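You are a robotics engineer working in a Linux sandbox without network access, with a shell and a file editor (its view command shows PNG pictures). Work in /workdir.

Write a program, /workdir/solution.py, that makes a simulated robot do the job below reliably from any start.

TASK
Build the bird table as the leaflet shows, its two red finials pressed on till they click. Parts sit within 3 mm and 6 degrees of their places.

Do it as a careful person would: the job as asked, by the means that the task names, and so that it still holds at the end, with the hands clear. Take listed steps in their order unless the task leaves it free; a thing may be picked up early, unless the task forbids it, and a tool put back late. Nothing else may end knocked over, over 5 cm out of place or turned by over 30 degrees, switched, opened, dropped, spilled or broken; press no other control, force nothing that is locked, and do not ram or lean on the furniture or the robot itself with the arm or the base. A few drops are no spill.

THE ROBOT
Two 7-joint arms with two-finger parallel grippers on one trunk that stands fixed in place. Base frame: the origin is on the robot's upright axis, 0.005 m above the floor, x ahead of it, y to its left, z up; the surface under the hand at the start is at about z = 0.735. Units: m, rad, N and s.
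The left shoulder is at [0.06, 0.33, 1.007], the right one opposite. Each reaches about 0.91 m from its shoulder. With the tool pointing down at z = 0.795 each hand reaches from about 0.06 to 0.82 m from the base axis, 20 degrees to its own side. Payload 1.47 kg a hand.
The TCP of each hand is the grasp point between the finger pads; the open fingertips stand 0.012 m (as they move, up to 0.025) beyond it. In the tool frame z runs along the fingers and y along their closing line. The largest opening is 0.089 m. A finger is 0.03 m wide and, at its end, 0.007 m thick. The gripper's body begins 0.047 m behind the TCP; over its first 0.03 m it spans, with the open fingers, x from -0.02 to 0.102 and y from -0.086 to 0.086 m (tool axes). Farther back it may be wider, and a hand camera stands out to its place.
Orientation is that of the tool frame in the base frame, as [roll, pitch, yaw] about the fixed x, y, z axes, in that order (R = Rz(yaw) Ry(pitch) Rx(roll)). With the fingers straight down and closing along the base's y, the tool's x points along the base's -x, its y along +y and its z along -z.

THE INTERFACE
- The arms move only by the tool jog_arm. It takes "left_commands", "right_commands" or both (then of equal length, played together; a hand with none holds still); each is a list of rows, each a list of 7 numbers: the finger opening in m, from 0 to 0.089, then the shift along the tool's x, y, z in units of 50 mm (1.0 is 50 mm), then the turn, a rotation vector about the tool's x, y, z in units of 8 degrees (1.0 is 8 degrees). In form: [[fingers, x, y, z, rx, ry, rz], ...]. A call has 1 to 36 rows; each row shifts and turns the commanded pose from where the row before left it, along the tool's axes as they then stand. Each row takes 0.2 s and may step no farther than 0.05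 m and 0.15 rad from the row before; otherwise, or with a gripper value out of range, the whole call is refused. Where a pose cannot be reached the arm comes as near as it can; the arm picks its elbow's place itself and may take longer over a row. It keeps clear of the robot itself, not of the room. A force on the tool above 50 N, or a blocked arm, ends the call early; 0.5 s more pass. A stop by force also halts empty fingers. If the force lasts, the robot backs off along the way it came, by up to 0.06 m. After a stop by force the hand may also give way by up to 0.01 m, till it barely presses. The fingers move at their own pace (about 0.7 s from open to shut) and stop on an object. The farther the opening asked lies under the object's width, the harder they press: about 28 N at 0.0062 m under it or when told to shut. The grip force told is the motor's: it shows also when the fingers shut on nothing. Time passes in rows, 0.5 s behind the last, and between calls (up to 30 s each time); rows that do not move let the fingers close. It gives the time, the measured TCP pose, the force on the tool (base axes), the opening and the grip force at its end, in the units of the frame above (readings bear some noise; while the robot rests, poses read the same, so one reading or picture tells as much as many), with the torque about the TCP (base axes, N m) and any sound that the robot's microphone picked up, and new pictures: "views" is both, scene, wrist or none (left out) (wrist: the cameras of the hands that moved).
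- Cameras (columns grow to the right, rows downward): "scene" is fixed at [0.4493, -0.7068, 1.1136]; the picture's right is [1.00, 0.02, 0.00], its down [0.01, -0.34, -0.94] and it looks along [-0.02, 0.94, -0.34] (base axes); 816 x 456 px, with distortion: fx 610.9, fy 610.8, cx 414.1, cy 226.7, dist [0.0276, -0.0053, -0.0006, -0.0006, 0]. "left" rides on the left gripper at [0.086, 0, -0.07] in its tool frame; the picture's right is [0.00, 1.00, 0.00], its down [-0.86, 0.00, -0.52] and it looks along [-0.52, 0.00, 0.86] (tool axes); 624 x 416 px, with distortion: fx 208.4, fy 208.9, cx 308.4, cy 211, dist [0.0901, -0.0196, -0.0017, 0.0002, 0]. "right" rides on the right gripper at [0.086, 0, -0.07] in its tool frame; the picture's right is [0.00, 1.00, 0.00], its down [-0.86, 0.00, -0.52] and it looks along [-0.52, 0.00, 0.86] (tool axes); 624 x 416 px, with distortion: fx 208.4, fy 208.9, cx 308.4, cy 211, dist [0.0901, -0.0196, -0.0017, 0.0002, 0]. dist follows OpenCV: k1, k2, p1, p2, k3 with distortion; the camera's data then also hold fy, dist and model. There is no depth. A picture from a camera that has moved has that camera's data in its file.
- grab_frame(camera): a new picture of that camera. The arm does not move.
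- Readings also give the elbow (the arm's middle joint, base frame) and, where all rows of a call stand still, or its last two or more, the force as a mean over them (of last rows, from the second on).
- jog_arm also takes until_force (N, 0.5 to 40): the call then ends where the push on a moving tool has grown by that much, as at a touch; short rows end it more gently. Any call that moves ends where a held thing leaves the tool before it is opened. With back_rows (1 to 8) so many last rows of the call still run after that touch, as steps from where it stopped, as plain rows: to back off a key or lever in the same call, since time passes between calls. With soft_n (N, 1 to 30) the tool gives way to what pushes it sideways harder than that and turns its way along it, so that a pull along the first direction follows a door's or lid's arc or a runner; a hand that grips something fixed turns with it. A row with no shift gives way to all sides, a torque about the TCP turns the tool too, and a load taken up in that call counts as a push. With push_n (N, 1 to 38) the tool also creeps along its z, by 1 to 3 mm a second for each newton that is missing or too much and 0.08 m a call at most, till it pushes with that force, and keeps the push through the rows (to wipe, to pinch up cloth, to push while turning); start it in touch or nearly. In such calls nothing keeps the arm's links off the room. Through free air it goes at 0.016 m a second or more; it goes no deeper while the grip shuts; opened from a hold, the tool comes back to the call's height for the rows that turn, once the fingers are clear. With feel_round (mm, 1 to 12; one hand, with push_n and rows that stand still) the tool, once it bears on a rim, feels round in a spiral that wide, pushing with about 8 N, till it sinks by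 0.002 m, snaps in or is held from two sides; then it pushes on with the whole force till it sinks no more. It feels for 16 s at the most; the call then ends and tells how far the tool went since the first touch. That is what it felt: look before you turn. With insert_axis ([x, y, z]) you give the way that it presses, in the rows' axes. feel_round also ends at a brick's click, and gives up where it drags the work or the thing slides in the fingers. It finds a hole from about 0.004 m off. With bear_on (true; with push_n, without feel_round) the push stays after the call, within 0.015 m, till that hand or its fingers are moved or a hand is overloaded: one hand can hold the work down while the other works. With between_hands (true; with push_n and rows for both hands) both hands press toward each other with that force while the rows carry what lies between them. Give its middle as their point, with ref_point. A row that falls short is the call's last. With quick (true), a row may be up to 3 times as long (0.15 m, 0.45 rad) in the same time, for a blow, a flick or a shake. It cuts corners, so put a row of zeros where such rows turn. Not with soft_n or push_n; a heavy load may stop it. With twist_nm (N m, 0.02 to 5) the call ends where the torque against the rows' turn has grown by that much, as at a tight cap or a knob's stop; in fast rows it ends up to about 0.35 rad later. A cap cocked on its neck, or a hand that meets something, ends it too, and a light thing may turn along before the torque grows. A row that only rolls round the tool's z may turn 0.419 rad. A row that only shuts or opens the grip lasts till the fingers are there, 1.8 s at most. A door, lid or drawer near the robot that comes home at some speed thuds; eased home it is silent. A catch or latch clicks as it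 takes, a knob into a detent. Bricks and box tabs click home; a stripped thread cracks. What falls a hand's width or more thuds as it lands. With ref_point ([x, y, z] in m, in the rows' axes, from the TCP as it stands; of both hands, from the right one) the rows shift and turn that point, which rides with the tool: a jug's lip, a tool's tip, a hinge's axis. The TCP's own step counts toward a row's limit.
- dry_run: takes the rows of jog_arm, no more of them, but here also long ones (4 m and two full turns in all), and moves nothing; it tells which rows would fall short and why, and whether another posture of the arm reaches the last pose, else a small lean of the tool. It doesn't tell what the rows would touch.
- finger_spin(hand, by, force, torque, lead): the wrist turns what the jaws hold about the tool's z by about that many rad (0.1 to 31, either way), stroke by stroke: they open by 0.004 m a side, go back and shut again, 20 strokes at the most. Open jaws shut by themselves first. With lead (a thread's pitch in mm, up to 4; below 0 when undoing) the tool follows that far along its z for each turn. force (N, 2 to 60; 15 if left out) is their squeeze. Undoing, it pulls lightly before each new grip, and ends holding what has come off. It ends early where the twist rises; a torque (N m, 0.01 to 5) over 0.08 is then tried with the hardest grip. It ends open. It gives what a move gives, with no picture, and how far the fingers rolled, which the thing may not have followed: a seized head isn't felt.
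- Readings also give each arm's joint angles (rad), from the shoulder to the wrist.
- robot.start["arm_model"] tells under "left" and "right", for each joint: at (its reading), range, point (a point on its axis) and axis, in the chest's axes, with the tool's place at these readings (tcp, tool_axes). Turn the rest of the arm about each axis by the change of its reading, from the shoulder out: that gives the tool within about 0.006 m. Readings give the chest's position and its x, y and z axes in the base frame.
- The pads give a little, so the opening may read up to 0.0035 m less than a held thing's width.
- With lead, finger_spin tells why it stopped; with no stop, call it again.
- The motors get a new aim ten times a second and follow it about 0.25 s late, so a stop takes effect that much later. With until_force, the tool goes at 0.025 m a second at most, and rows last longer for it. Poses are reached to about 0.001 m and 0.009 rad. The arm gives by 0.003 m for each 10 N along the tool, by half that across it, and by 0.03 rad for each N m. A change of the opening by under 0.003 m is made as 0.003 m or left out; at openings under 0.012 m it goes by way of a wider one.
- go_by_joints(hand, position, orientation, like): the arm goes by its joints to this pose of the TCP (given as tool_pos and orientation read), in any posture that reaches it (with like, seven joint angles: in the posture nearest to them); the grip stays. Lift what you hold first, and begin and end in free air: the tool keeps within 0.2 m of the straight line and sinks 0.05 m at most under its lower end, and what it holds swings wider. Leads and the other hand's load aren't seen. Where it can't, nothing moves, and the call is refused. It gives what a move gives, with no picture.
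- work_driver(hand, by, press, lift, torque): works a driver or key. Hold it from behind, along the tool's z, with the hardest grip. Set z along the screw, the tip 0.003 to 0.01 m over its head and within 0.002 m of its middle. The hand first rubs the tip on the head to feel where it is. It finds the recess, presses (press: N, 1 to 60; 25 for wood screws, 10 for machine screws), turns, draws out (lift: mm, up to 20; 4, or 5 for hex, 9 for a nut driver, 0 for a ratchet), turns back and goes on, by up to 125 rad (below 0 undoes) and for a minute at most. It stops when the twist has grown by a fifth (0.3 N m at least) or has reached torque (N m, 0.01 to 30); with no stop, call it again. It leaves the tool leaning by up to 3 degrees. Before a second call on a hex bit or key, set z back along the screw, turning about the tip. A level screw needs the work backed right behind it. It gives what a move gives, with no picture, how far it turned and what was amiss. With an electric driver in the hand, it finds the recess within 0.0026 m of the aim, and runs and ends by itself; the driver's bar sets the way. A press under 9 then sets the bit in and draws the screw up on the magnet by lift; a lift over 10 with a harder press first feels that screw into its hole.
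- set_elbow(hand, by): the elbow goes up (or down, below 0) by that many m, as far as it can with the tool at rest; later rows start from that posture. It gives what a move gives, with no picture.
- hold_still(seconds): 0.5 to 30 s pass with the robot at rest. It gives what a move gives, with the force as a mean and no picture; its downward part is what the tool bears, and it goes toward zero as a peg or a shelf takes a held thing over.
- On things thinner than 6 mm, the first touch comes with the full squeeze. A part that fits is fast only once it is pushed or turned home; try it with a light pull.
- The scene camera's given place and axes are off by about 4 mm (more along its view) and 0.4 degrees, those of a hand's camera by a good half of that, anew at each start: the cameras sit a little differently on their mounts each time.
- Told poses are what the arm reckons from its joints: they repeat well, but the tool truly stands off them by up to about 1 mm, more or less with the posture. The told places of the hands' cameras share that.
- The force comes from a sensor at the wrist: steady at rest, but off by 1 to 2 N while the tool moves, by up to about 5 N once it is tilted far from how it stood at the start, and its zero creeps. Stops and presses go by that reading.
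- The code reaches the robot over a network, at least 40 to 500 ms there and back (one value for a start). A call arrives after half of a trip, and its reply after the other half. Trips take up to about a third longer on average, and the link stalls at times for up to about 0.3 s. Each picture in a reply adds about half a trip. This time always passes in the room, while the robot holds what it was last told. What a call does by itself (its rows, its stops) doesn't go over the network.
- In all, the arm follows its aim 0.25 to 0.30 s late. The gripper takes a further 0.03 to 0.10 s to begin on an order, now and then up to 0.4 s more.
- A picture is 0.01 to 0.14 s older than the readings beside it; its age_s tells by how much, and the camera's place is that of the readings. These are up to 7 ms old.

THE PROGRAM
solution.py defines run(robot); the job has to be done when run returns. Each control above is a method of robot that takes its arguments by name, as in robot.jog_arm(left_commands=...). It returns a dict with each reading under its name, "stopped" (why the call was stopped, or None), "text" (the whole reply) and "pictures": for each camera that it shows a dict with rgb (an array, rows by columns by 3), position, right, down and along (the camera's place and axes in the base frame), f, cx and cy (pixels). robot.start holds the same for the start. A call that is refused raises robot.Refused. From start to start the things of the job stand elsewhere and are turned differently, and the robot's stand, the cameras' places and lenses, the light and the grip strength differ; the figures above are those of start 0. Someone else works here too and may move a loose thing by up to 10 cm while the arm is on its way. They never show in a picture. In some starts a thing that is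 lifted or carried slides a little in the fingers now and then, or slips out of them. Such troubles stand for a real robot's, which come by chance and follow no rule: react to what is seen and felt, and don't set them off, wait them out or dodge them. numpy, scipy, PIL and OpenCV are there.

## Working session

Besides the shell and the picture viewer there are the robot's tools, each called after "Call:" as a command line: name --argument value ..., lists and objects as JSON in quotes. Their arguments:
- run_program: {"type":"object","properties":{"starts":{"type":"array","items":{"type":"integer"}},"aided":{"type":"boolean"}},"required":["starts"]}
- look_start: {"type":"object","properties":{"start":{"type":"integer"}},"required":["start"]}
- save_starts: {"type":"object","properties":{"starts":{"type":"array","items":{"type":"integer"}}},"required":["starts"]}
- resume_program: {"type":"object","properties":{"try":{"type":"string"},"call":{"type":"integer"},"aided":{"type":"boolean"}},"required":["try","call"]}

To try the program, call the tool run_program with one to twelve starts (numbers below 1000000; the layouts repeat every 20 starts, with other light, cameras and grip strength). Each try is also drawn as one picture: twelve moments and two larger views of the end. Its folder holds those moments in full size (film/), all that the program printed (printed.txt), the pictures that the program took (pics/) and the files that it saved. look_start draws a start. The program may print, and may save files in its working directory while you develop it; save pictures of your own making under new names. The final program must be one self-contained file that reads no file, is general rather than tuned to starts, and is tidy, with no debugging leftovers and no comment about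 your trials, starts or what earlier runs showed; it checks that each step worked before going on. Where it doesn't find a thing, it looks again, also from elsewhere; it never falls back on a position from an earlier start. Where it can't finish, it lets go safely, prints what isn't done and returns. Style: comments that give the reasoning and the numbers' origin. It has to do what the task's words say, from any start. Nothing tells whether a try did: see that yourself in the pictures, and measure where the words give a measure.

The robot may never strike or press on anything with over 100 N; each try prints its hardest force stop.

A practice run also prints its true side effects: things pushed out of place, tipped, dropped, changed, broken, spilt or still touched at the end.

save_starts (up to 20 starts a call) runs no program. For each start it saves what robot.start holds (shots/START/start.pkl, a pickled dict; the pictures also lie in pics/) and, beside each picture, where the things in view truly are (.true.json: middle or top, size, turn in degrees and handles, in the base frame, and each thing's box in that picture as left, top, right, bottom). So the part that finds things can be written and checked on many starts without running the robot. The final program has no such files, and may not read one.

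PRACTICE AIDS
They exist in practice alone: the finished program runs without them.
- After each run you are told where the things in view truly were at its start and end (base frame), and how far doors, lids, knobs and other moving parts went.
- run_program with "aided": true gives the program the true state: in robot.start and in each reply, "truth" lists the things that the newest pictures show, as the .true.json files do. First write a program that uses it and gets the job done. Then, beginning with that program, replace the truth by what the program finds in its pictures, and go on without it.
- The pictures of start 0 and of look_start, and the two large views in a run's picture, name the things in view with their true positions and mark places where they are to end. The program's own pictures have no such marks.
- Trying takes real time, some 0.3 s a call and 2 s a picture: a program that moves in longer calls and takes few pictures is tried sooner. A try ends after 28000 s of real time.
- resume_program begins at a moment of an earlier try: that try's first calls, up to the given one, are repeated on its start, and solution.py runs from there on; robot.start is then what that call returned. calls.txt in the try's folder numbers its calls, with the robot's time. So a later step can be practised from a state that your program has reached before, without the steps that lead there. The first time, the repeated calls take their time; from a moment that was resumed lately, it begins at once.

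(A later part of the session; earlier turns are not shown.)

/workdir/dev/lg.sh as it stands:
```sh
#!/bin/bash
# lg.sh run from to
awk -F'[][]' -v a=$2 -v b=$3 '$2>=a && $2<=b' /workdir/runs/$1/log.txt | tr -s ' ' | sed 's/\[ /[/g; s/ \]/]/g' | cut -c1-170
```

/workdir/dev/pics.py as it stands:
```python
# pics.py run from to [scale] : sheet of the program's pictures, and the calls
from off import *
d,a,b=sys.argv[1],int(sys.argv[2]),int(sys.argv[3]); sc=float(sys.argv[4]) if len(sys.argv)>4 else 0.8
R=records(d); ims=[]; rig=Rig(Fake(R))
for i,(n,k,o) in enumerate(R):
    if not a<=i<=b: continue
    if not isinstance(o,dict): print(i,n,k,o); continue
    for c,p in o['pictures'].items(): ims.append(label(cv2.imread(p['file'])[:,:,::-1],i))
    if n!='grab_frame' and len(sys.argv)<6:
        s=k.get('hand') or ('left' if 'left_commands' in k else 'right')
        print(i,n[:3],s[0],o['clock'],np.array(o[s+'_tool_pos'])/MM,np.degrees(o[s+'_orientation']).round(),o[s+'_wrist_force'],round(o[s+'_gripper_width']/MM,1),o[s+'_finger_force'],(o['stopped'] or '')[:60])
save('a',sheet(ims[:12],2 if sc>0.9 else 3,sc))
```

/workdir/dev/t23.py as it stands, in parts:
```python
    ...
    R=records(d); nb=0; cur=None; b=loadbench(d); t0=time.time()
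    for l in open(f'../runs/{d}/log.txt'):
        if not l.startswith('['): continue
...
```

View /workdir/tmp/a.png

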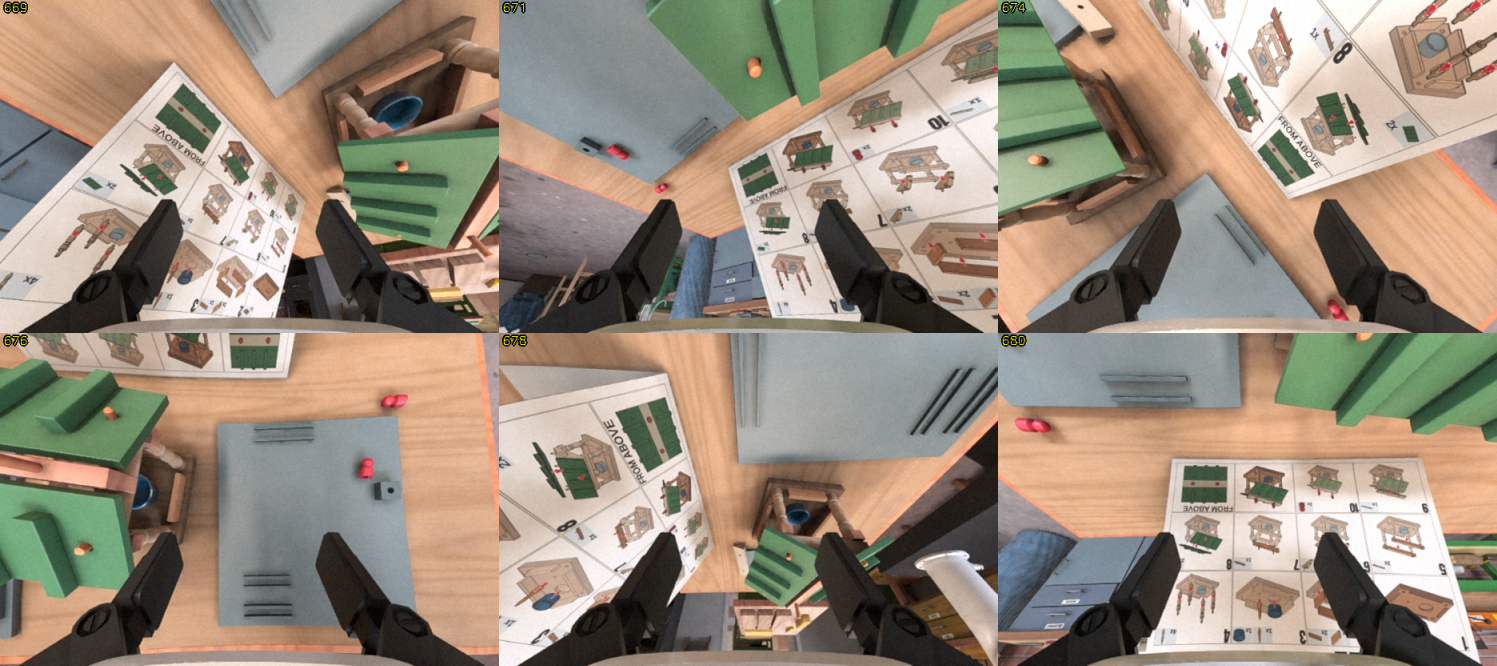

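```bash
cd /workdir/dev && ./lg.sh 019_start91 492 630 | grep -v "floor\|REFUSED" | head -30; python pics.py 019_start91 500 524 | cut -c1-130 | head -8
```

```text
[492] built [[0.1, 0.0, 0.0, 0.0, 0.0, 0.0, 0.0, 0.0, 0.0, 0.0, 0.0, 0.0, 0.0, 0.2, 0.2, 0.6, 0.6], [0.4, 0.9, 0.9, 0.0, 0.0, 1.9, 0.9, 0.0, 0.0, 0.0, 0.0, 0.0, 0.9, 1.0,
[492] SITS roof panel [0.67 0.25 0.26 0.24 0.59 0.59 0.59] 1.9 1.0 [0.6 -0.54 -0.06]
[492] PLAN ridge cap True 1.4 ('left', [0, 0], [-0.0, 0.0, 27.0])
[496] confirm 0.93 [-0.69 0.27 0.04] rival 0.93 1
[499] touched [-0.41 0.52 -2.24 0.06 -0.12 -0.14] room 2.0 error -0.2
[501] confirm 0.88 [0.13 0.15 0.28] rival 0.86 1
[502] gripped -0.1 [-0.38 0.51 -0.19 0.05 -0.18 -0.12] [0.2 -0.5 -1.4]
[504] in hand 0.89 [-0.27 -0.05 0. -0.03 -0.15 -0.1] loose 0.89 [-0.45 -0.05 0.19 -0.03 -0.22 -0.11] 
[505] HEARD thud
[505] STOPPED stopped in row 9 (left hand): the held thing left the tool; the commanded pose is now the measured one
[506] SETBACK the ridge cap slipped out of the fingers
[516] SITS ridge cap [0.11 0.08 0.04 0.05 0.11 0.04 0.08] 1.3 6.2 [-1.16 -1.25 4.82]
[516] found 1 0.46 ridge cap [703.25 365.41 755.26] [0.78 0.44 97.09]
[528] review 0.45 3.3 ridge cap [703.25 365.41 755.26] [0.78 0.44 97.09]
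[528] found 1 0.44 ridge cap [850.17 171.7 761.22] [0.23 6.07 91.66]
[538] review 0.46 3.3 ridge cap [702.81 366.34 755.81] [2.54 0.24 97.15]
[538] found 1 0.32 ridge cap [809.56 170.27 762.31] [6.51 4.61 88.36]
[552] review 0.43 1.6 ridge cap [702.46 366.09 756.42] [2.77 0.54 96.96]
[552] found 1 0.25 ridge cap [500.08 264.34 781.53] [94.4 1.01 7.85]
[562] review 0.46 1.9 ridge cap [703.78 366.25 754.3] [3.1 -0.29 97.6]
[562] found 1 0.28 ridge cap [621.35 750.36 790.99] [86.41 0.34 4.67]
[574] review 0.37 1.6 ridge cap [703.4 364.5 755.65] [2.01 -0.02 97.39]
[574] SITS ridge cap [0.16 -0.01 0.04 0.15 0.18 0.18 0.17] 0.4 3.7 [-0.06 0.28 1.94]
[574] found 1 0.18 ridge cap [477.33 272.85 775.11] [91.39 -0.59 7.22]
[583] SITS ridge cap [0.15 0.05 0. 0.05 0.15 0.07 0.08] 1.2 1.6 [0.81 0.75 -0.82]
[583] found 1 0.19 ridge cap [468.87 265.73 764.37] [93.17 -0.6 7.01]
[591] found 1 0.28 ridge cap [293.98 801.35 789.71] [89.16 0.31 94.18]
[601] SITS ridge cap [0.12 0.12 0.02 0.1 0.12 0.13 0.09] 1.3 7.5 [-1.18 2.34 4.58]
[601] found 1 0.43 ridge cap [823.56 -11.87 755.25] [9.33 0.9 92.02]
[612] found 1 0.12 ridge cap [259.21 73.81 777.95] [88.61 0.01 87.]
500 jog l 971.0 [687.6 361.6 786.1] [-180.   -0.  -76.] [0.2, -0.3, -1.4] 46.0 0.1 
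502 jog l 972.7 [687.6 361.6 786. ] [-180.   -0.  -76.] [0.2, -0.5, -1.4] 35.9 19.9 
503 jog l 974.1 [686.6 361.3 815.6] [-180.   -0.  -76.] [0.4, -0.9, -2.2] 35.9 19.8 
505 jog l 977.8 [ 687.   361.6 1019.5] [-180.   -0.  -76.] [0.2, -0.8, -1.3] 28.1 0.0 stopped in row 9 (left hand): the held thing
506 hol r 980.0 [ 331.1 -549.9 1069.5] [-180.   -0.  -90.] [0.4, -0.4, -0.1] 88.9 0.0 
507 go_ l 984.6 [502.2 283.  941.3] [180. -35.  48.] [0.4, -0.8, -1.6] 28.1 0.1 
508 jog l 986.3 [501.9 283.1 941. ] [180. -35.  48.] [0.1, -0.5, -0.9] 88.9 0.1 
510 jog l 988.0 [471.9 286.1 941.4] [180. -35.  48.] [0.1, -0.7, -0.9] 88.9 0.1 
```

View /workdir/tmp/a.png

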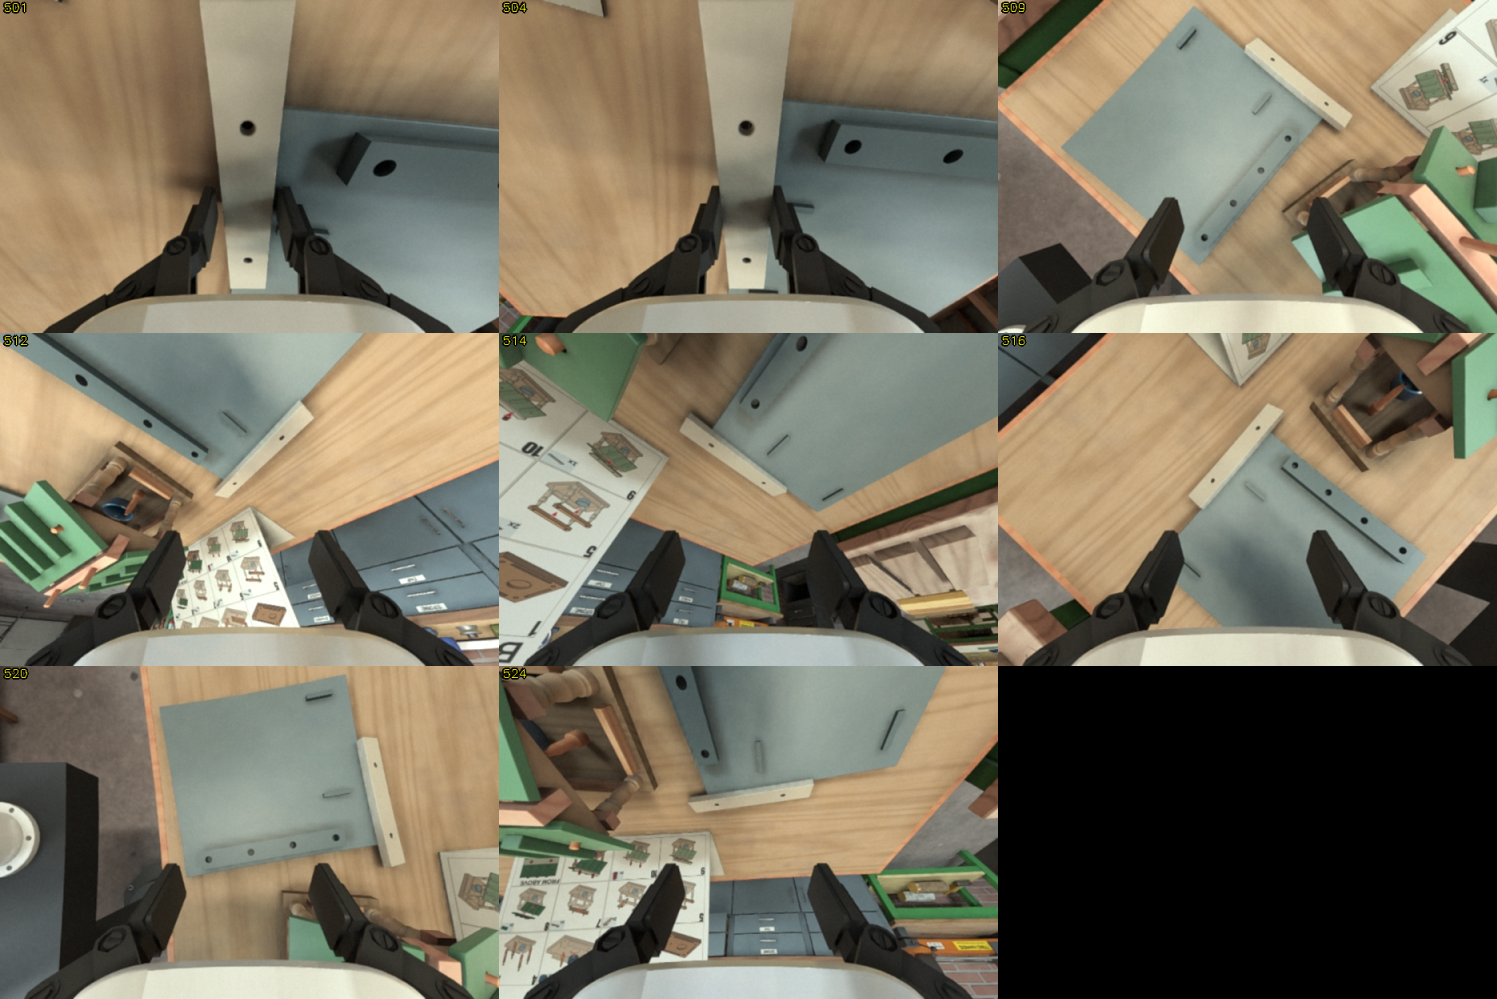

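```bash
cd /workdir/dev && cat src/35_fit.py src/40_search.py
```

```text
class Freedom:
    """Bodies that may move as one in a fit, by sigma along the axes of frame."""

    def __init__(self, bodies, sigma, frame=None):
        self.bodies, self.sigma = bodies, sigma
        self.frame = shift(bodies[0].centre) if frame is None else frame
        self.step = np.zeros(6)
        self.origins = [inverse(self.frame) @ body.T for body in bodies]

    def apply(self):
        for body, origin in zip(self.bodies, self.origins):
            body.T = nudged(self.frame, self.step) @ origin


def resting(body):
    """The freedom of a thing at rest. Only long ones tilt, by lying on a rail or an edge."""
    tilt = 0.05 if body.shape.is_round and abs(body.T[2, 2]) > 0.999 else 2
    return Freedom([body], spread(5, (tilt, tilt, 2 + 0.3 / body.shape.radius)))


EDGE_NOISE = 0.6  # px; single points scatter by 0.25, but those along one edge err together


def fit(views, freedoms, scenery, reach=6, calibrate=False):
    """Move bodies until their edges lie on the pictures' edges, from up to reach px away.

    With calibrate, the errors of the cameras' mounts and of the arms' poses are fitted too.
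    """
    unknowns = {id(free.step): (free.step, free.sigma) for free in freedoms}
    for view in views if calibrate else []:
        unknowns[id(view.mount)] = (view.mount, spread(3, 0.3))
        unknowns[id(view.slack)] = (view.slack, spread(0.3, 0.05))
    columns = {key: np.arange(6) + 6 * i for i, key in enumerate(unknowns)}
    stiffness = np.concatenate([sigma for _, sigma in unknowns.values()]) ** -2.0
    tolerance = reach * 0.6
    while tolerance > 0.45:
        equations = []
        for view, free in itertools.product(views, freedoms):
            for body in free.bodies:
                trace = Trace(view, body, scenery, max(2, round(tolerance / 0.6)))
                if not len(trace):
                    continue
                frame = body.seen_at(view) @ inverse(body.T) @ nudged(free.frame, free.step)
                J, keys = trace.leverage(frame), [free.step]
                if calibrate:
                    camera = -trace.leverage(view.T)
                    J = np.hstack([J, camera, camera * (body.hand is None)])
                    keys += [view.mount, view.slack]
                equations.append((trace, J, np.concatenate([columns[id(key)] for key in keys])))
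        so_far = np.concatenate([value for value, _ in unknowns.values()])
        change = np.zeros(len(so_far))
        for _ in range(3):
            H, g = np.diag(stiffness), -stiffness * so_far
            for trace, J, index in equations:
                expected = J @ change[index]
                miss, weight = trace.match(expected, max(tolerance, 0.7))
                weighted = J.T * weight / EDGE_NOISE ** 2
                H[np.ix_(index, index)] += weighted @ J
                g[index] += weighted @ (miss + expected)
            change = np.linalg.solve(H, g)
            tolerance *= 0.8
        for key, (value, _) in unknowns.items():
            value += change[columns[key]]
        for free in freedoms:
            free.apply()


def has_colour(rgb, colour):
    """Generous tests, as the light, the cameras and the paint all vary."""
    r, g, b = np.moveaxis(rgb + 4.0, -1, 0)
    return {"red": r > 1.55 * g,
            "blue": b > 1.12 * r,
            "green": (g > 1.04 * r) & (g > b),
            "white": (r < 1.45 * b) & (g > 100),
            "wood": (r > 1.03 * b) & (r > 0.98 * g),
            "grey": r < 1.4 * b}[colour]


def support(views, bodies, scenery):
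    """How well the pictures bear bodies out (0 to 1), and how many whole views of one they hold."""
    agreed = asked = shown = 0.0
    for view, body in itertools.product(views, bodies):
        trace = Trace(view, body, scenery, 2)
        if len(trace) < 6:
            continue
        weight = trace.match(0, 1.0)[1]
        if not body.hand:  # from so close, a glossy rim shows the colours that it mirrors
            inside = sample(view.rgb, (trace.pixels - 2 * trace.normals)[None])[0]
            weight *= np.where(has_colour(inside, body.shape.colour), 1, 0.3)
        # Two faces that meet in a crease are often lit alike, so a missing crease says little.
        counts = np.where(trace.kinds == CREASE, 0.3, 1)
        agreed += weight @ counts
        asked += counts.sum()
        shown += len(trace) / trace.possible
    return agreed / (asked + 2), shown


# ----------------------------------------------------------------------------
# Finding things anywhere on the table
# ----------------------------------------------------------------------------

class Edgels:
    """A view's edge pixels: each is a ray, and a plane through it in which the edge must lie."""

    def __init__(self, view):
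        edges = cv2.Canny(view.dx, view.dy, 1.5 * view.grain, 3 * view.grain, L2gradient=True)
        rows, columns = np.nonzero(edges)
        dx, dy = view.dx[rows, columns].astype(float), view.dy[rows, columns].astype(float)
        angle = 0.5 * np.arctan2(2 * (dx * dy).sum(1), (dx * dx - dy * dy).sum(1))
        across = np.c_[np.cos(angle), np.sin(angle)]
        pixels = np.c_[columns, rows].astype(float)
        energy = (dx * dx + dy * dy).sum(1)
        rays = view.rays(pixels)
        planes = unit(np.cross(rays, view.rays(pixels + across[:, ::-1] * (1, -1))))
        self.rays, self.planes = rays @ view.T[:3, :3], planes @ view.T[:3, :3]  # camera's axes
        self.quality = energy / (energy + (4 * view.grain) ** 2)
        self.quality[view.hidden(view.T[:3, 3] + 0.15 * rays, view.grippers, 1 * MM)] = 0
        self.sides = sample(view.rgb, np.array([pixels + 2 * across, pixels - 2 * across]))


class Sweep:
    """Scores every place and turn of a shape over a patch of the table.

    For one height and one direction, the edge pixels that could belong to such an edge are cast
    onto a map of the patch, from all views. A pose's score is then a sum of shifted maps.
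    """

    LAYER = TRAY_HEIGHT / 4
    FULL_MARK = 45  # for a clear edge in one view; those of five views fit into a byte
    MEMORY = 30e6   # bytes of maps kept

    def __init__(self, views, shape, low, high, pitch):
        self.views, self.shape, self.pitch = views, shape, pitch
        self.rim = int(shape.radius / pitch) + 2
        self.origin = np.array(low[:2]) - self.rim * pitch
        self.size = (np.subtract(high[:2], low[:2]) / pitch).astype(int) + 1
        self.maps, self.edgels = collections.OrderedDict(), []
        for view in views:
            edgels, back = Edgels(view), view.T[:3, :3].T
            tinted = has_colour(edgels.sides, shape.colour).any(0) & (edgels.quality > 0)
            self.edgels.append((view.T[:3, 3], view.range_for(shape), edgels.rays[tinted] @ back,
                                edgels.planes[tinted] @ back, edgels.quality[tinted]))

    def edge_map(self, key):
        if key not in self.maps:
            if len(self.maps) * np.prod(self.size + 2 * self.rim) > self.MEMORY:
                self.maps.popitem(last=False)
            height, direction, radius = key[0] * self.LAYER, unit(np.array(key[1:4])), key[4] * MM
            total = np.zeros(self.size + 2 * self.rim, np.uint8)
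            for eye, farthest, rays, planes, quality in self.edgels:
                chosen = np.abs(planes @ direction) < 0.25
                rays, planes = rays[chosen], planes[chosen]
                aside = rays @ np.cross(direction, np.eye(3))
                starts = eye + radius * unit(aside)  # from a round outline to its axis
                run = (height - starts[:, 2]) / np.minimum(rays[:, 2], -1e-3)
                cells = ((starts + rays * run[:, None])[:, :2] - self.origin) / self.pitch
                cells = np.rint(cells).astype(int)
                good = (np.abs(planes @ direction) < 0.28 * norm(aside)) & (run < farthest)
                good &= np.all((cells >= 0) & (cells < total.shape), 1)
                marks = np.zeros_like(total)
                marks[tuple(cells[good].T)] = quality[chosen][good] * self.FULL_MARK / 3
                total = cv2.add(total, marks + 2 * cv2.dilate(marks, None))
            self.maps[key] = total
        self.maps.move_to_end(key)
        return self.maps[key]

    def coverage(self, height):
        """How many of the views show each place."""
        axes = [(np.arange(0, n, 5) + self.rim + 2) * self.pitch for n in self.size]
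        grid = np.stack(np.meshgrid(*axes, [height], indexing="ij"), -1)[:, :, 0]
        points = grid.reshape(-1, 3) + np.r_[self.origin, 0]
        count = sum(view.shows(points, self.shape) for view in self.views).reshape(grid.shape[:2])
        width = self.rim // 5 * 2 + 1
        count = cv2.blur(count.astype(np.float32), (width, width))
        return cv2.resize(count, (int(self.size[1]), int(self.size[0])))

    def guesses(self, rest, level, count):
        """The best (score, pose) pairs for the shape lying on one face at one height."""
        shape = self.shape
        lying = rest @ shift(-shape.centre)
        lying[2, 3] += level - moved(lying, shape.skin)[:, 2].min()
        points, directions, radii = shape.seen_from_above(rest[2, :3])
        sweep = shape.yaw_period(rest[2, :3])
        yaws = np.linspace(0, sweep, int(sweep / min(2 * self.pitch / shape.radius, 0.2)) + 1, False)
        best = np.zeros(self.size, np.uint16)
        best_yaw = np.zeros(self.size)
        for yaw in yaws:
            T = turn(Z * yaw) @ lying
            places, ways = moved(T, points), directions @ T[:3, :3].T
            ways *= np.where(ways @ (1, 0.01, 0.001) < 0, -1, 1)[:, None]
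            keys = np.rint(np.c_[places[:, 2] / self.LAYER, ways * 4, radii / MM]).astype(int)
            cells = np.rint(places[:, :2] / self.pitch).astype(int) + self.rim
            score = np.zeros_like(best)
            for key, (i, j) in zip(keys.tolist(), cells.tolist()):
                score += self.edge_map(tuple(key))[i:i + len(best), j:j + best.shape[1]]
            best_yaw[score > best] = yaw
            best = np.maximum(best, score)
        seen = self.coverage(moved(lying, shape.centre)[2])
        score = best / (self.FULL_MARK * len(points) * (np.maximum(seen, 1) + 1.5))
        peaks = np.argwhere((score == cv2.dilate(score, np.ones((5, 5)))) & (score > 0))
        peaks = peaks[np.argsort(-score[tuple(peaks.T)])[:count]]
        return [(score[i, j], shift(np.r_[self.origin + (self.rim + np.r_[i, j]) * self.pitch, 0])
                 @ turn(Z * best_yaw[i, j]) @ lying) for i, j in peaks]


def search(views, shape, patch, rests, levels, scenery, follow=3):
    """Yields (support, body) for each thing of this shape in a patch, the clearest first.

    For each way of lying and each level, so many of the sweep's best guesses are fitted.
    """
    pitch = np.clip(shape.radius / 15, 1.5 * MM, 3.5 * MM)
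    sweep = Sweep(views, shape, *patch, pitch)
    lists = [sweep.guesses(rest, level, 300) for rest in rests for level in levels]
    scenery = list(scenery)
    while True:
        guesses = []
        for ranked in lists:
            chosen = []
            for score, T in ranked:
                if (len(chosen) < follow
                        and all(shape.apart(T, other) > 4 * pitch for _, other in chosen)
                        and not any(map(Body(shape, T).overlaps, scenery))):
                    chosen.append((score, T))
            guesses += chosen
        found = []
        for score, T in guesses:
            if score < 0.6 * max(score for score, _ in guesses):
                continue
            # Many things look much the same either way round, so both ways are tried.
            turned = turn_about(moved(T, shape.centre), Z * np.pi) @ T
            for start in [T] + [turned] * int(shape.apart(T, turned) > 4 * pitch):
                body = Body(shape, start)
                fit(views, [resting(body)], scenery, reach=5)
                agreement, shown = support(views, [body], scenery)
                if shown > 0.4 and not any(map(body.overlaps, scenery)):
                    found.append((agreement, body))
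        if not found:
            return
        best = max(found, key=lambda pair: pair[0])
        scenery.append(best[1])
        yield best


def patch_round(points, margin):
    points = np.reshape(points, (-1, 3))
    return points.min(0) - margin, points.max(0) + margin
```

```bash
cd /workdir/dev && sed -n '/^class Body/,$p' src/20_shape.py; sed -n '/def rests/,/^class Body/p' src/20_shape.py | head -60; sed -n '/def without/,/^class Trace/p' src/30_view.py; sed -n '/^def viewat/,$p' off.py
```

```text
class Body:
    """A thing at a place. A held one has its hand, and T is then given in the tool's frame."""

    def __init__(self, shape, T, hand=None):
        self.shape, self.T, self.hand = shape, T, hand
        self.belief = 1.0  # a stray part has the support with which it was found

    @property
    def centre(self):
        return moved(self.T, self.shape.centre)

    @property
    def corners(self):
        return moved(self.T, self.shape.corners)

    def distance(self, points, solids=slice(None)):
        """How far each point lies outside the solids, at least (below 0: inside)."""
        planes = self.shape.solids[solids].reshape(-1, 4) @ inverse(self.T)
        heights = planes[:, :3] @ points.T + planes[:, 3:]
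        return heights.reshape(-1, SIDES + 2, len(points)).max(1).min(0)

    def gap_to(self, other, enough):
        """The room between two bodies, or enough if there is more."""
        if norm(self.centre - other.centre) > self.shape.radius + other.shape.radius + enough:
            return enough
        mine, theirs = self.shape.bounds, other.shape.bounds
        spans = norm(moved(self.T, mine[:, None, :3]) - moved(other.T, theirs[:, :3]))
        close = spans < mine[:, 3:] + theirs[:, 3] + enough
        if not close.any():
            return enough
        return min(enough, other.distance(self.corners, close.any(0)).min(),
                   self.distance(moved(other.T, other.shape.skin), close.any(1)).min())

    def overlaps(self, other):
        """Whether much of one body lies inside the other; a tenon in its hole does not count."""
        return norm(self.centre - other.centre) < self.shape.radius + other.shape.radius and any(
            np.mean(a.distance(moved(b.T, b.shape.bulk)) < 0) > 0.27
            for a, b in ((self, other), (other, self)))

    def seen_at(self, view):
        return view.tools[self.hand] @ self.T if self.hand else self.T


    def rests(self):
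        """The ways it can lie on a flat top, as turns: upright first, then the lowest ones."""
        planes = ConvexHull(self.skin).equations
        depths = planes[:, :3] @ self.centre + planes[:, 3]
        feet = self.centre - depths[:, None] * planes[:, :3]
        stable = (feet @ planes[:, :3].T + planes[:, 3]).max(1) < 0.01 * MM
        rests = [pose()]
        for up in -planes[stable, :3][np.argsort(-depths[stable])]:
            if not any(self.same_way_up(up, rest[2, :3]) for rest in rests):
                rests.append(turn_onto(up, Z))
        return rests

    def same_way_up(self, one, other):
        if self.is_round:
            return abs(one[2] - other[2]) < 0.15
        return any(one @ twin[:3, :3] @ other > 0.98 for twin in self.twins)

    def apart(self, A, B):
        """How far the shape's ends move from pose A to the nearest pose that looks like B."""
        ends = self.centre + self.radius * np.array([Z, -Z] if self.is_round else [X, -X, Z / 4])
        twins = self.twins[:1] if self.is_round else self.twins
        return min(norm(moved(A, ends) - moved(B @ twin, ends)).max() for twin in twins)

    def yaw_period(self, up):
        if self.is_round and abs(up[2]) > 0.9:
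            return 0.0
        return np.pi if any(abs(axis @ up) > 0.9 for axis in self.flips) else 2 * np.pi

    def seen_from_above(self, up, count=72):
        """Points, directions and radii (0 for sharp ones) of edges that any high view shows."""
        points, tangents, first, second = (self.edges[:, i:i + 3] for i in (0, 3, 6, 9))
        shown = (first @ up > 0.3) | ((second @ up > 0.3) & (self.edges[:, 12] == 0))
        shown &= ~self.hides(up * 10, points, -0.25 * MM)
        rows = np.vstack([np.c_[points, tangents, np.zeros(len(points))][shown],
                          self.limbs[:, :7], self.limbs[:, :7] * (1, 1, 1, 1, 1, 1, -1)])
        for centre, radius in self.knobs:
            ways = self._spokes(turn_onto(Z, up), 16)
            rows = np.vstack([rows, np.c_[np.tile(centre, (16, 1)), ways, np.full(16, radius)]])
        rows = rows[np.linspace(0, len(rows) - 1, min(count, len(rows))).astype(int)]
        return rows[:, :3], rows[:, 3:6], rows[:, 6]

    def contour(self, eye):
        """Edges that face the eye: points, tangents, directions off the material, kinds."""
        points, tangents, first, second = (self.edges[:, i:i + 3] for i in (0, 3, 6, 9))
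        mouth = self.edges[:, 12] > 0
        sight = unit(eye - points)
        a, b = (sight * first).sum(1), (sight * second).sum(1)
        shown = np.where(mouth, a > 0.2, (a > 0) | (b > 0))
        kinds = np.where(mouth, MOUTH, np.where((a > 0) & (b > 0), CREASE, OUTLINE))
        outward = np.where(mouth[:, None], second, first + second)
        found = [(points[shown], tangents[shown], outward[shown], kinds[shown])]

        # A cone's outline runs where its surface normal is square to the line of sight.
        centre, axis, radius, slope = np.split(self.limbs, [3, 6, 7], 1)
        along = ((eye - centre) * axis).sum(1, keepdims=True)
        across = eye - centre - along * axis
        cosine = (radius + slope * along) / (norm(across)[:, None] + 1e-9)
        shown = np.abs(cosine[:, 0]) < 0.9
        sine = np.sqrt(1 - np.minimum(cosine ** 2, 1))
        near = unit(across)
    def without(self, bodies, cover=()):
        """A copy with the edges of known bodies rubbed out, so that nothing else borrows them."""
        kept = np.ones(self.rgb.shape[:2], np.uint8)
        for body in bodies:
            trace = Trace(self, body, [*bodies, *cover], 0)
            if len(trace):
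                # Along an edge the points lie up to 11 mm apart.
                stroke = trace.normals[:, ::-1] * (1, -1) * norm(trace.gain)[:, None] * 5 * MM
                ends = np.stack([trace.pixels - stroke, trace.pixels + stroke], 1)
                cv2.polylines(kept, np.rint(ends).astype(np.int32), False, 0, 2)
        plain = copy.copy(self)
        plain.dx, plain.dy = self.dx * kept[..., None], self.dy * kept[..., None]
        return plain


class Trace:
def viewat(R,b,n):
    rig=b.rig; m=n
    while 'left_tool_pos' not in R[m][2]: m-=1
    for a in rig.arms: a.read(R[m][2])
    rig.robot.grab_frame=lambda camera: withrgb(R[n][2]); v=rig.view(R[n][1]['camera']); v.n=n; return v
def note(**k): pass
```

```bash
cd /workdir/dev && sed -n 1,89p src/10_geometry.py | grep -v '^$' | sed -n '12,200p'; grep -E "found [12]" ../runs/01[789]_*/log.txt | awk '$4>0.38' | sed 's/..\/runs\///; s/\/log.txt:/ /' | tr -s ' ' | cut -c1-110
```

```text
# ----------------------------------------------------------------------------
# Poses (4 x 4 matrices)
# ----------------------------------------------------------------------------
def pose(rotation=np.eye(3), position=(0, 0, 0)):
    T = np.eye(4)
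    T[:3, :3], T[:3, 3] = rotation, position
    return T
def shift(vector):
    return pose(position=vector)
def turn(vector):
    return pose(cv2.Rodrigues(np.array(vector, float))[0])
def turn_onto(a, b):
    """The shortest turn that takes the direction a to b."""
    axis = np.cross(a, b) + 1e-9 * np.cross(a, (0.1, 1, 0))  # opposites need some axis too
    return turn(axis / np.linalg.norm(axis) * np.arccos(np.clip(a @ b, -1, 1)))
def turn_about(point, vector):
    return shift(point) @ turn(vector) @ shift(np.negative(point))
def inverse(T):
    return pose(T[:3, :3].T, -T[:3, :3].T @ T[:3, 3])
def moved(T, points):
    return points @ T[:3, :3].T + T[:3, 3]
def nudged(T, step):
    """T after a step (shift, rotation vector) along its own axes."""
    return T @ shift(step[:3]) @ turn(step[3:])
def step_between(A, B):
    """The step along A's axes that leads to B."""
    D = inverse(A) @ B
    return np.r_[D[:3, 3], Rotation.from_matrix(D[:3, :3]).as_rotvec()]
def stations(A, B, count):
    """The poses that cut the straight way from A to B into count steps."""
    way = step_between(A, B)
    return [nudged(A, way * i / count) for i in range(count + 1)]
def norm(vectors):
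    return np.linalg.norm(vectors, axis=-1)
def unit(vectors):
    return vectors / (norm(vectors)[..., None] + 1e-12)
def spread(shift_mm, turn_deg):
    """Six standard deviations of a pose; either argument is one value or three."""
    return np.r_[np.ones(3) * shift_mm * MM, np.ones(3) * turn_deg * DEG]
def pointing_down(position, yaw, pitch=0.0):
    """A tool pose with the fingers down, whose camera looks out along yaw.
    A positive pitch swings the fingers back, so the camera looks more steeply down.
    """
    return shift(position) @ turn(Z * yaw) @ turn(Y * (np.pi + pitch))
017_start62 [52] found 1 0.84 wall plate [427.52 113.73 748.22] [-1.55 5.08 96.64]
017_start62 [74] found 1 0.63 gable [623.56 -90.61 764.21] [ 0. -0.08 86.12]
017_start62 [98] found 1 0.58 ridge beam [460.4 -36.28 757.02] [103.64 -3.7 79.5 ]
017_start62 [98] found 1 0.7 wall plate [418.57 114.42 750.64] [ 0.2 -0.32 105.36]
017_start62 [98] found 1 0.65 long slat [392.51 2.72 750.8 ] [86.24 -0.44 91.74]
017_start62 [98] found 1 0.48 short slat [ 401.44 -133.51 756.22] [-1.01 1.19 90.81]
017_start62 [121] found 1 0.74 ridge cap [412.05 242.07 748.46] [ 0.87 6.08 93.3 ]
017_start64 [122] found 1 0.7 finial [479.36 131.51 753.16] [-112.29 81.89 -161.13]
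017_start64 [134] found 1 0.54 finial [464.13 61.22 753.07] [-105.54 82.29 172.34]
017_start64 [223] found 1 0.73 finial [529.09 191.41 752.59] [-107.64 82.17 -82.47]
017_start67 [108] found 1 0.77 finial [316.54 -81.25 749.33] [-119.05 81.46 144.13]
017_start67 [156] found 1 0.68 finial [398.31 60.98 748.7 ] [-121.52 81.23 -7.58]
017_start67 [168] found 1 0.71 finial [383.06 152.6 748.15] [-119.05 81.46 -23.29]
017_start70 [135] found 1 0.86 finial [547.49 80.31 742.34] [180. -0. -9.61]
017_start70 [198] found 1 0.75 finial [510.5 227.64 741.7 ] [-109.82 82.07 -170.45]
017_start72 [53] found 1 0.7 short slat [424. 164.5 746.46] [91.58 -0.05 73.56]
017_start72 [135] found 1 0.82 long slat [389.01 153.37 762.87] [-1.75 4.86 99.04]
017_start72 [203] found 1 0.47 apple peg [316.07 159.05 748.81] [116.03 80.02 -93.72]
017_start72 [260] found 1 0.72 seed dish [389.4 -57.57 766.98] [-0. 0. -0.05]
017_start72 [305] found 1 0.64 post [333.71 107.48 753.42] [ 90.52 83.57 -74.83]
017_start73 [123] found 1 0.7 long slat [368.6 39.52 756.05] [ 0.33 0.55 100.22]
017_start73 [316] found 1 0.92 wall plate [557.78 43.47 749.31] [ 0.06 0.36 100.52]
017_start73 [522] found 1 0.77 finial [640.61 -97.93 752.43] [-117.09 81.61 110.76]
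017_start73 [542] found 1 0.8 finial [648.65 -90.89 751.86] [-118.49 81.43 113.96]
017_start73 [561] found 1 0.7 finial [693.62 -60.36 751.51] [-110.27 82.05 162.39]
017_start73 [581] found 1 0.77 finial [650.4 -83.88 752.31] [-118.33 81.52 126.7 ]
017_start73 [599] found 1 0.77 finial [658.17 -77.59 751.78] [-118.78 81.44 107.7 ]
017_start73 [657] found 1 0.79 finial [663.13 -71.35 752.42] [-117.61 81.55 113.17]
017_start73 [673] found 1 0.77 finial [663.39 -71.54 751.91] [-119.87 81.3 111.02]
017_start73 [691] found 1 0.63 finial [680.74 -66.09 751.85] [-125.56 80.88 17.95]
017_start73 [709] found 1 0.69 finial [687.48 -70.04 752.48] [-121.86 81.15 44.56]
017_start73 [741] found 1 0.66 finial [695.31 -75.37 751.97] [-117.13 81.59 30.81]
017_start73 [772] found 1 0.72 finial [729.65 -65.72 741.2 ] [-120.18 81.32 8.32]
017_start73 [804] found 1 0.75 finial [736.15 -73.93 740.75] [-121.69 81.17 6.28]
017_start73 [824] found 1 0.74 finial [745.23 -83.75 740.76] [-116.66 81.62 12.15]
017_start73 [848] found 1 0.78 finial [ 736.59 -180.11 741.26] [-127.23 80.65 -13.79]
017_start73 [867] found 1 0.75 finial [ 739.91 -189. 740.9 ] [-120.33 81.32 -2.29]
017_start76 [334] found 1 0.81 wall plate [552.35 -75.79 752.02] [88.73 0.06 86.99]
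017_start76 [499] found 1 0.72 ridge cap [677.22 550.88 746.97] [ 9.02 -3.68 111.48]
018_start75 [480] found 1 0.7 finial [501.32 -20.17 761.66] [-118.55 81.47 119.27]
018_start78 [76] found 1 0.64 short slat [ 324.6 -234.04 770.91] [-1.03 0.54 90.62]
018_start80 [467] found 1 0.7 ridge cap [519.37 606.4 758.02] [ -3.18 -0.01 107.71]
018_start80 [485] found 1 0.76 ridge cap [518.69 605.99 758.39] [ -0.59 0.19 108.68]
018_start81 [316] found 1 0.56 post [569. 313.24 757.58] [ 89.32 83.57 118.94]
018_start81 [316] found 1 0.42 post [657.06 197.04 755.77] [ 86.76 83.55 139.47]
018_start81 [316] found 1 0.41 apple peg [655.66 383.51 753.29] [121.53 79.47 46.41]
018_start83 [442] found 1 0.63 roof panel [440.26 488.91 750.67] [ 0.1 0.39 -89.86]
018_start84 [423] found 1 0.59 roof panel [593.31 401.64 765.65] [ -0.75 -0.09 -101.33]
018_start84 [507] found 1 0.76 ridge cap [664.06 421.9 761.49] [ 0.45 0.05 121.56]
018_start84 [527] found 1 0.76 ridge cap [666.72 423.36 761.55] [ -0.23 -0.09 122.21]
018_start84 [931] found 1 0.86 finial [ 510. -140.79 763.82] [-123.65 81.05 143.11]
019_start88 [505] found 1 0.67 roof panel [685.9 402.37 752.27] [ -0.68 -0.4 -100.6 ]
019_start90 [128] found 1 0.72 long slat [609.95 324.52 735.77] [88.4 0.01 12.22]
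019_start91 [516] found 1 0.46 ridge cap [703.25 365.41 755.26] [ 0.78 0.44 97.09]
019_start91 [528] found 1 0.44 ridge cap [850.17 171.7 761.22] [ 0.23 6.07 91.66]
019_start91 [601] found 1 0.43 ridge cap [823.56 -11.87 755.25] [ 9.33 0.9 92.02]
019_start92 [56] found 1 0.69 short slat [571.52 240.63 764.76] [ 89.55 -0.07 120.9 ]
019_start92 [135] found 1 0.6 long slat [355.33 8.74 770.21] [ 3.02 0.38 98.18]
019_start92 [622] found 1 0.74 gable [493.13 15.5 776.03] [ -0.72 0.29 100.12]
019_start92 [877] found 1 0.67 finial [450.58 -1.41 763.05] [-119.2 81.38 40.28]
019_start92 [923] found 1 0.82 finial [480.75 0.42 763.61] [-180. -0. -11.86]
019_start92 [1189] found 1 0.72 finial [552.33 -5.25 761.37] [-108.14 82.27 -104.02]
019_start94 [593] found 1 0.41 ridge cap [ 816.05 -121.55 765.36] [89.45 1.43 78.23]
019_start94 [607] found 1 0.62 ridge cap [723.8 343.33 756.27] [-0.11 -0.1 88.05]
019_start94 [723] found 1 0.64 finial [ 646.87 -442.05 761.19] [-117.85 81.53 -176.59]
019_start96 [491] found 1 0.73 ridge cap [665.66 546.01 748.82] [ 15.28 -3.5 103.31]
019_start96 [509] found 1 0.74 ridge cap [665.84 545.9 748.56] [ 15.18 -3.41 103.37]
019_start96 [689] found 1 0.76 finial [ 472.03 -147.52 751.22] [-110.83 82.01 -45.51]
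019_start97 [32] found 1 0.4 post [498.31 250.51 812.64] [-0.02 0. 0. ]
019_start97 [304] found 1 0.5 post [709.22 179.32 753.71] [ 118.67 82.66 -131.72]
019_start97 [304] found 1 0.47 post [709.96 176.67 738.54] [ 86.72 83.57 -159.94]
019_start97 [322] found 1 0.48 apple peg [826.52 3.21 737.5 ] [123. 79.3 33.02]
019_start97 [332] found 1 0.41 apple peg [411.57 115.24 737.09] [129.34 78.37 39.78]
019_start97 [340] found 1 0.45 post [823.48 221.01 738.77] [ 97.42 83.41 -172.85]
019_start97 [350] found 1 0.43 apple peg [665.79 -14.04 738.36] [128.36 78.54 113.54]
019_start97 [359] found 1 0.42 apple peg [413.87 269.63 736.81] [129.87 78.29 39.81]
019_start97 [370] found 1 0.42 apple peg [ 408.83 -192. 734.41] [111.31 80.39 21.89]
019_start97 [379] found 1 0.41 apple peg [541.39 691.68 771.79] [125.18 79.01 -54.43]
019_start97 [387] found 1 0.41 apple peg [559.09 691.48 770.75] [120.68 79.56 -57.26]
019_start97 [406] found 1 0.44 apple peg [ 406.67 -414.7 733.44] [102.47 80.8 11.12]
019_start97 [416] found 1 0.4 apple peg [863.99 124.08 784.66] [180. -0. -11.42]
019_start97 [422] found 1 0.4 post [876.25 2.11 762.67] [ 85.03 83.55 -97.65]
019_start97 [422] found 1 0.51 apple peg [865.57 6.38 785.27] [180. -0. -11.42]
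019_start97 [430] found 1 0.45 post [831.34 97.9 735.55] [ 108.53 83.11 -164.05]
019_start97 [446] found 1 0.41 post [832.19 150.57 749.1 ] [95.15 83.54 1.49]
019_start97 [454] found 1 0.44 post [845.19 131.83 759.76] [96.4 83.56 -6.58]
019_start97 [470] found 1 0.4 post [824.22 218.84 736.93] [100.77 83.41 13.26]
019_start97 [478] found 1 0.46 post [844.68 131.5 760.2 ] [99.41 83.53 -3.37]
019_start97 [486] found 1 0.46 post [824.42 218.99 736.32] [95.67 83.52 7.42]
019_start98 [130] found 1 0.65 long slat [ 320.79 -100.48 770.66] [-1.38 -0.17 91.31]
019_start98 [336] found 1 0.84 wall plate [ 573.09 -128.04 763.78] [ 0.24 -0.08 96.48]
```

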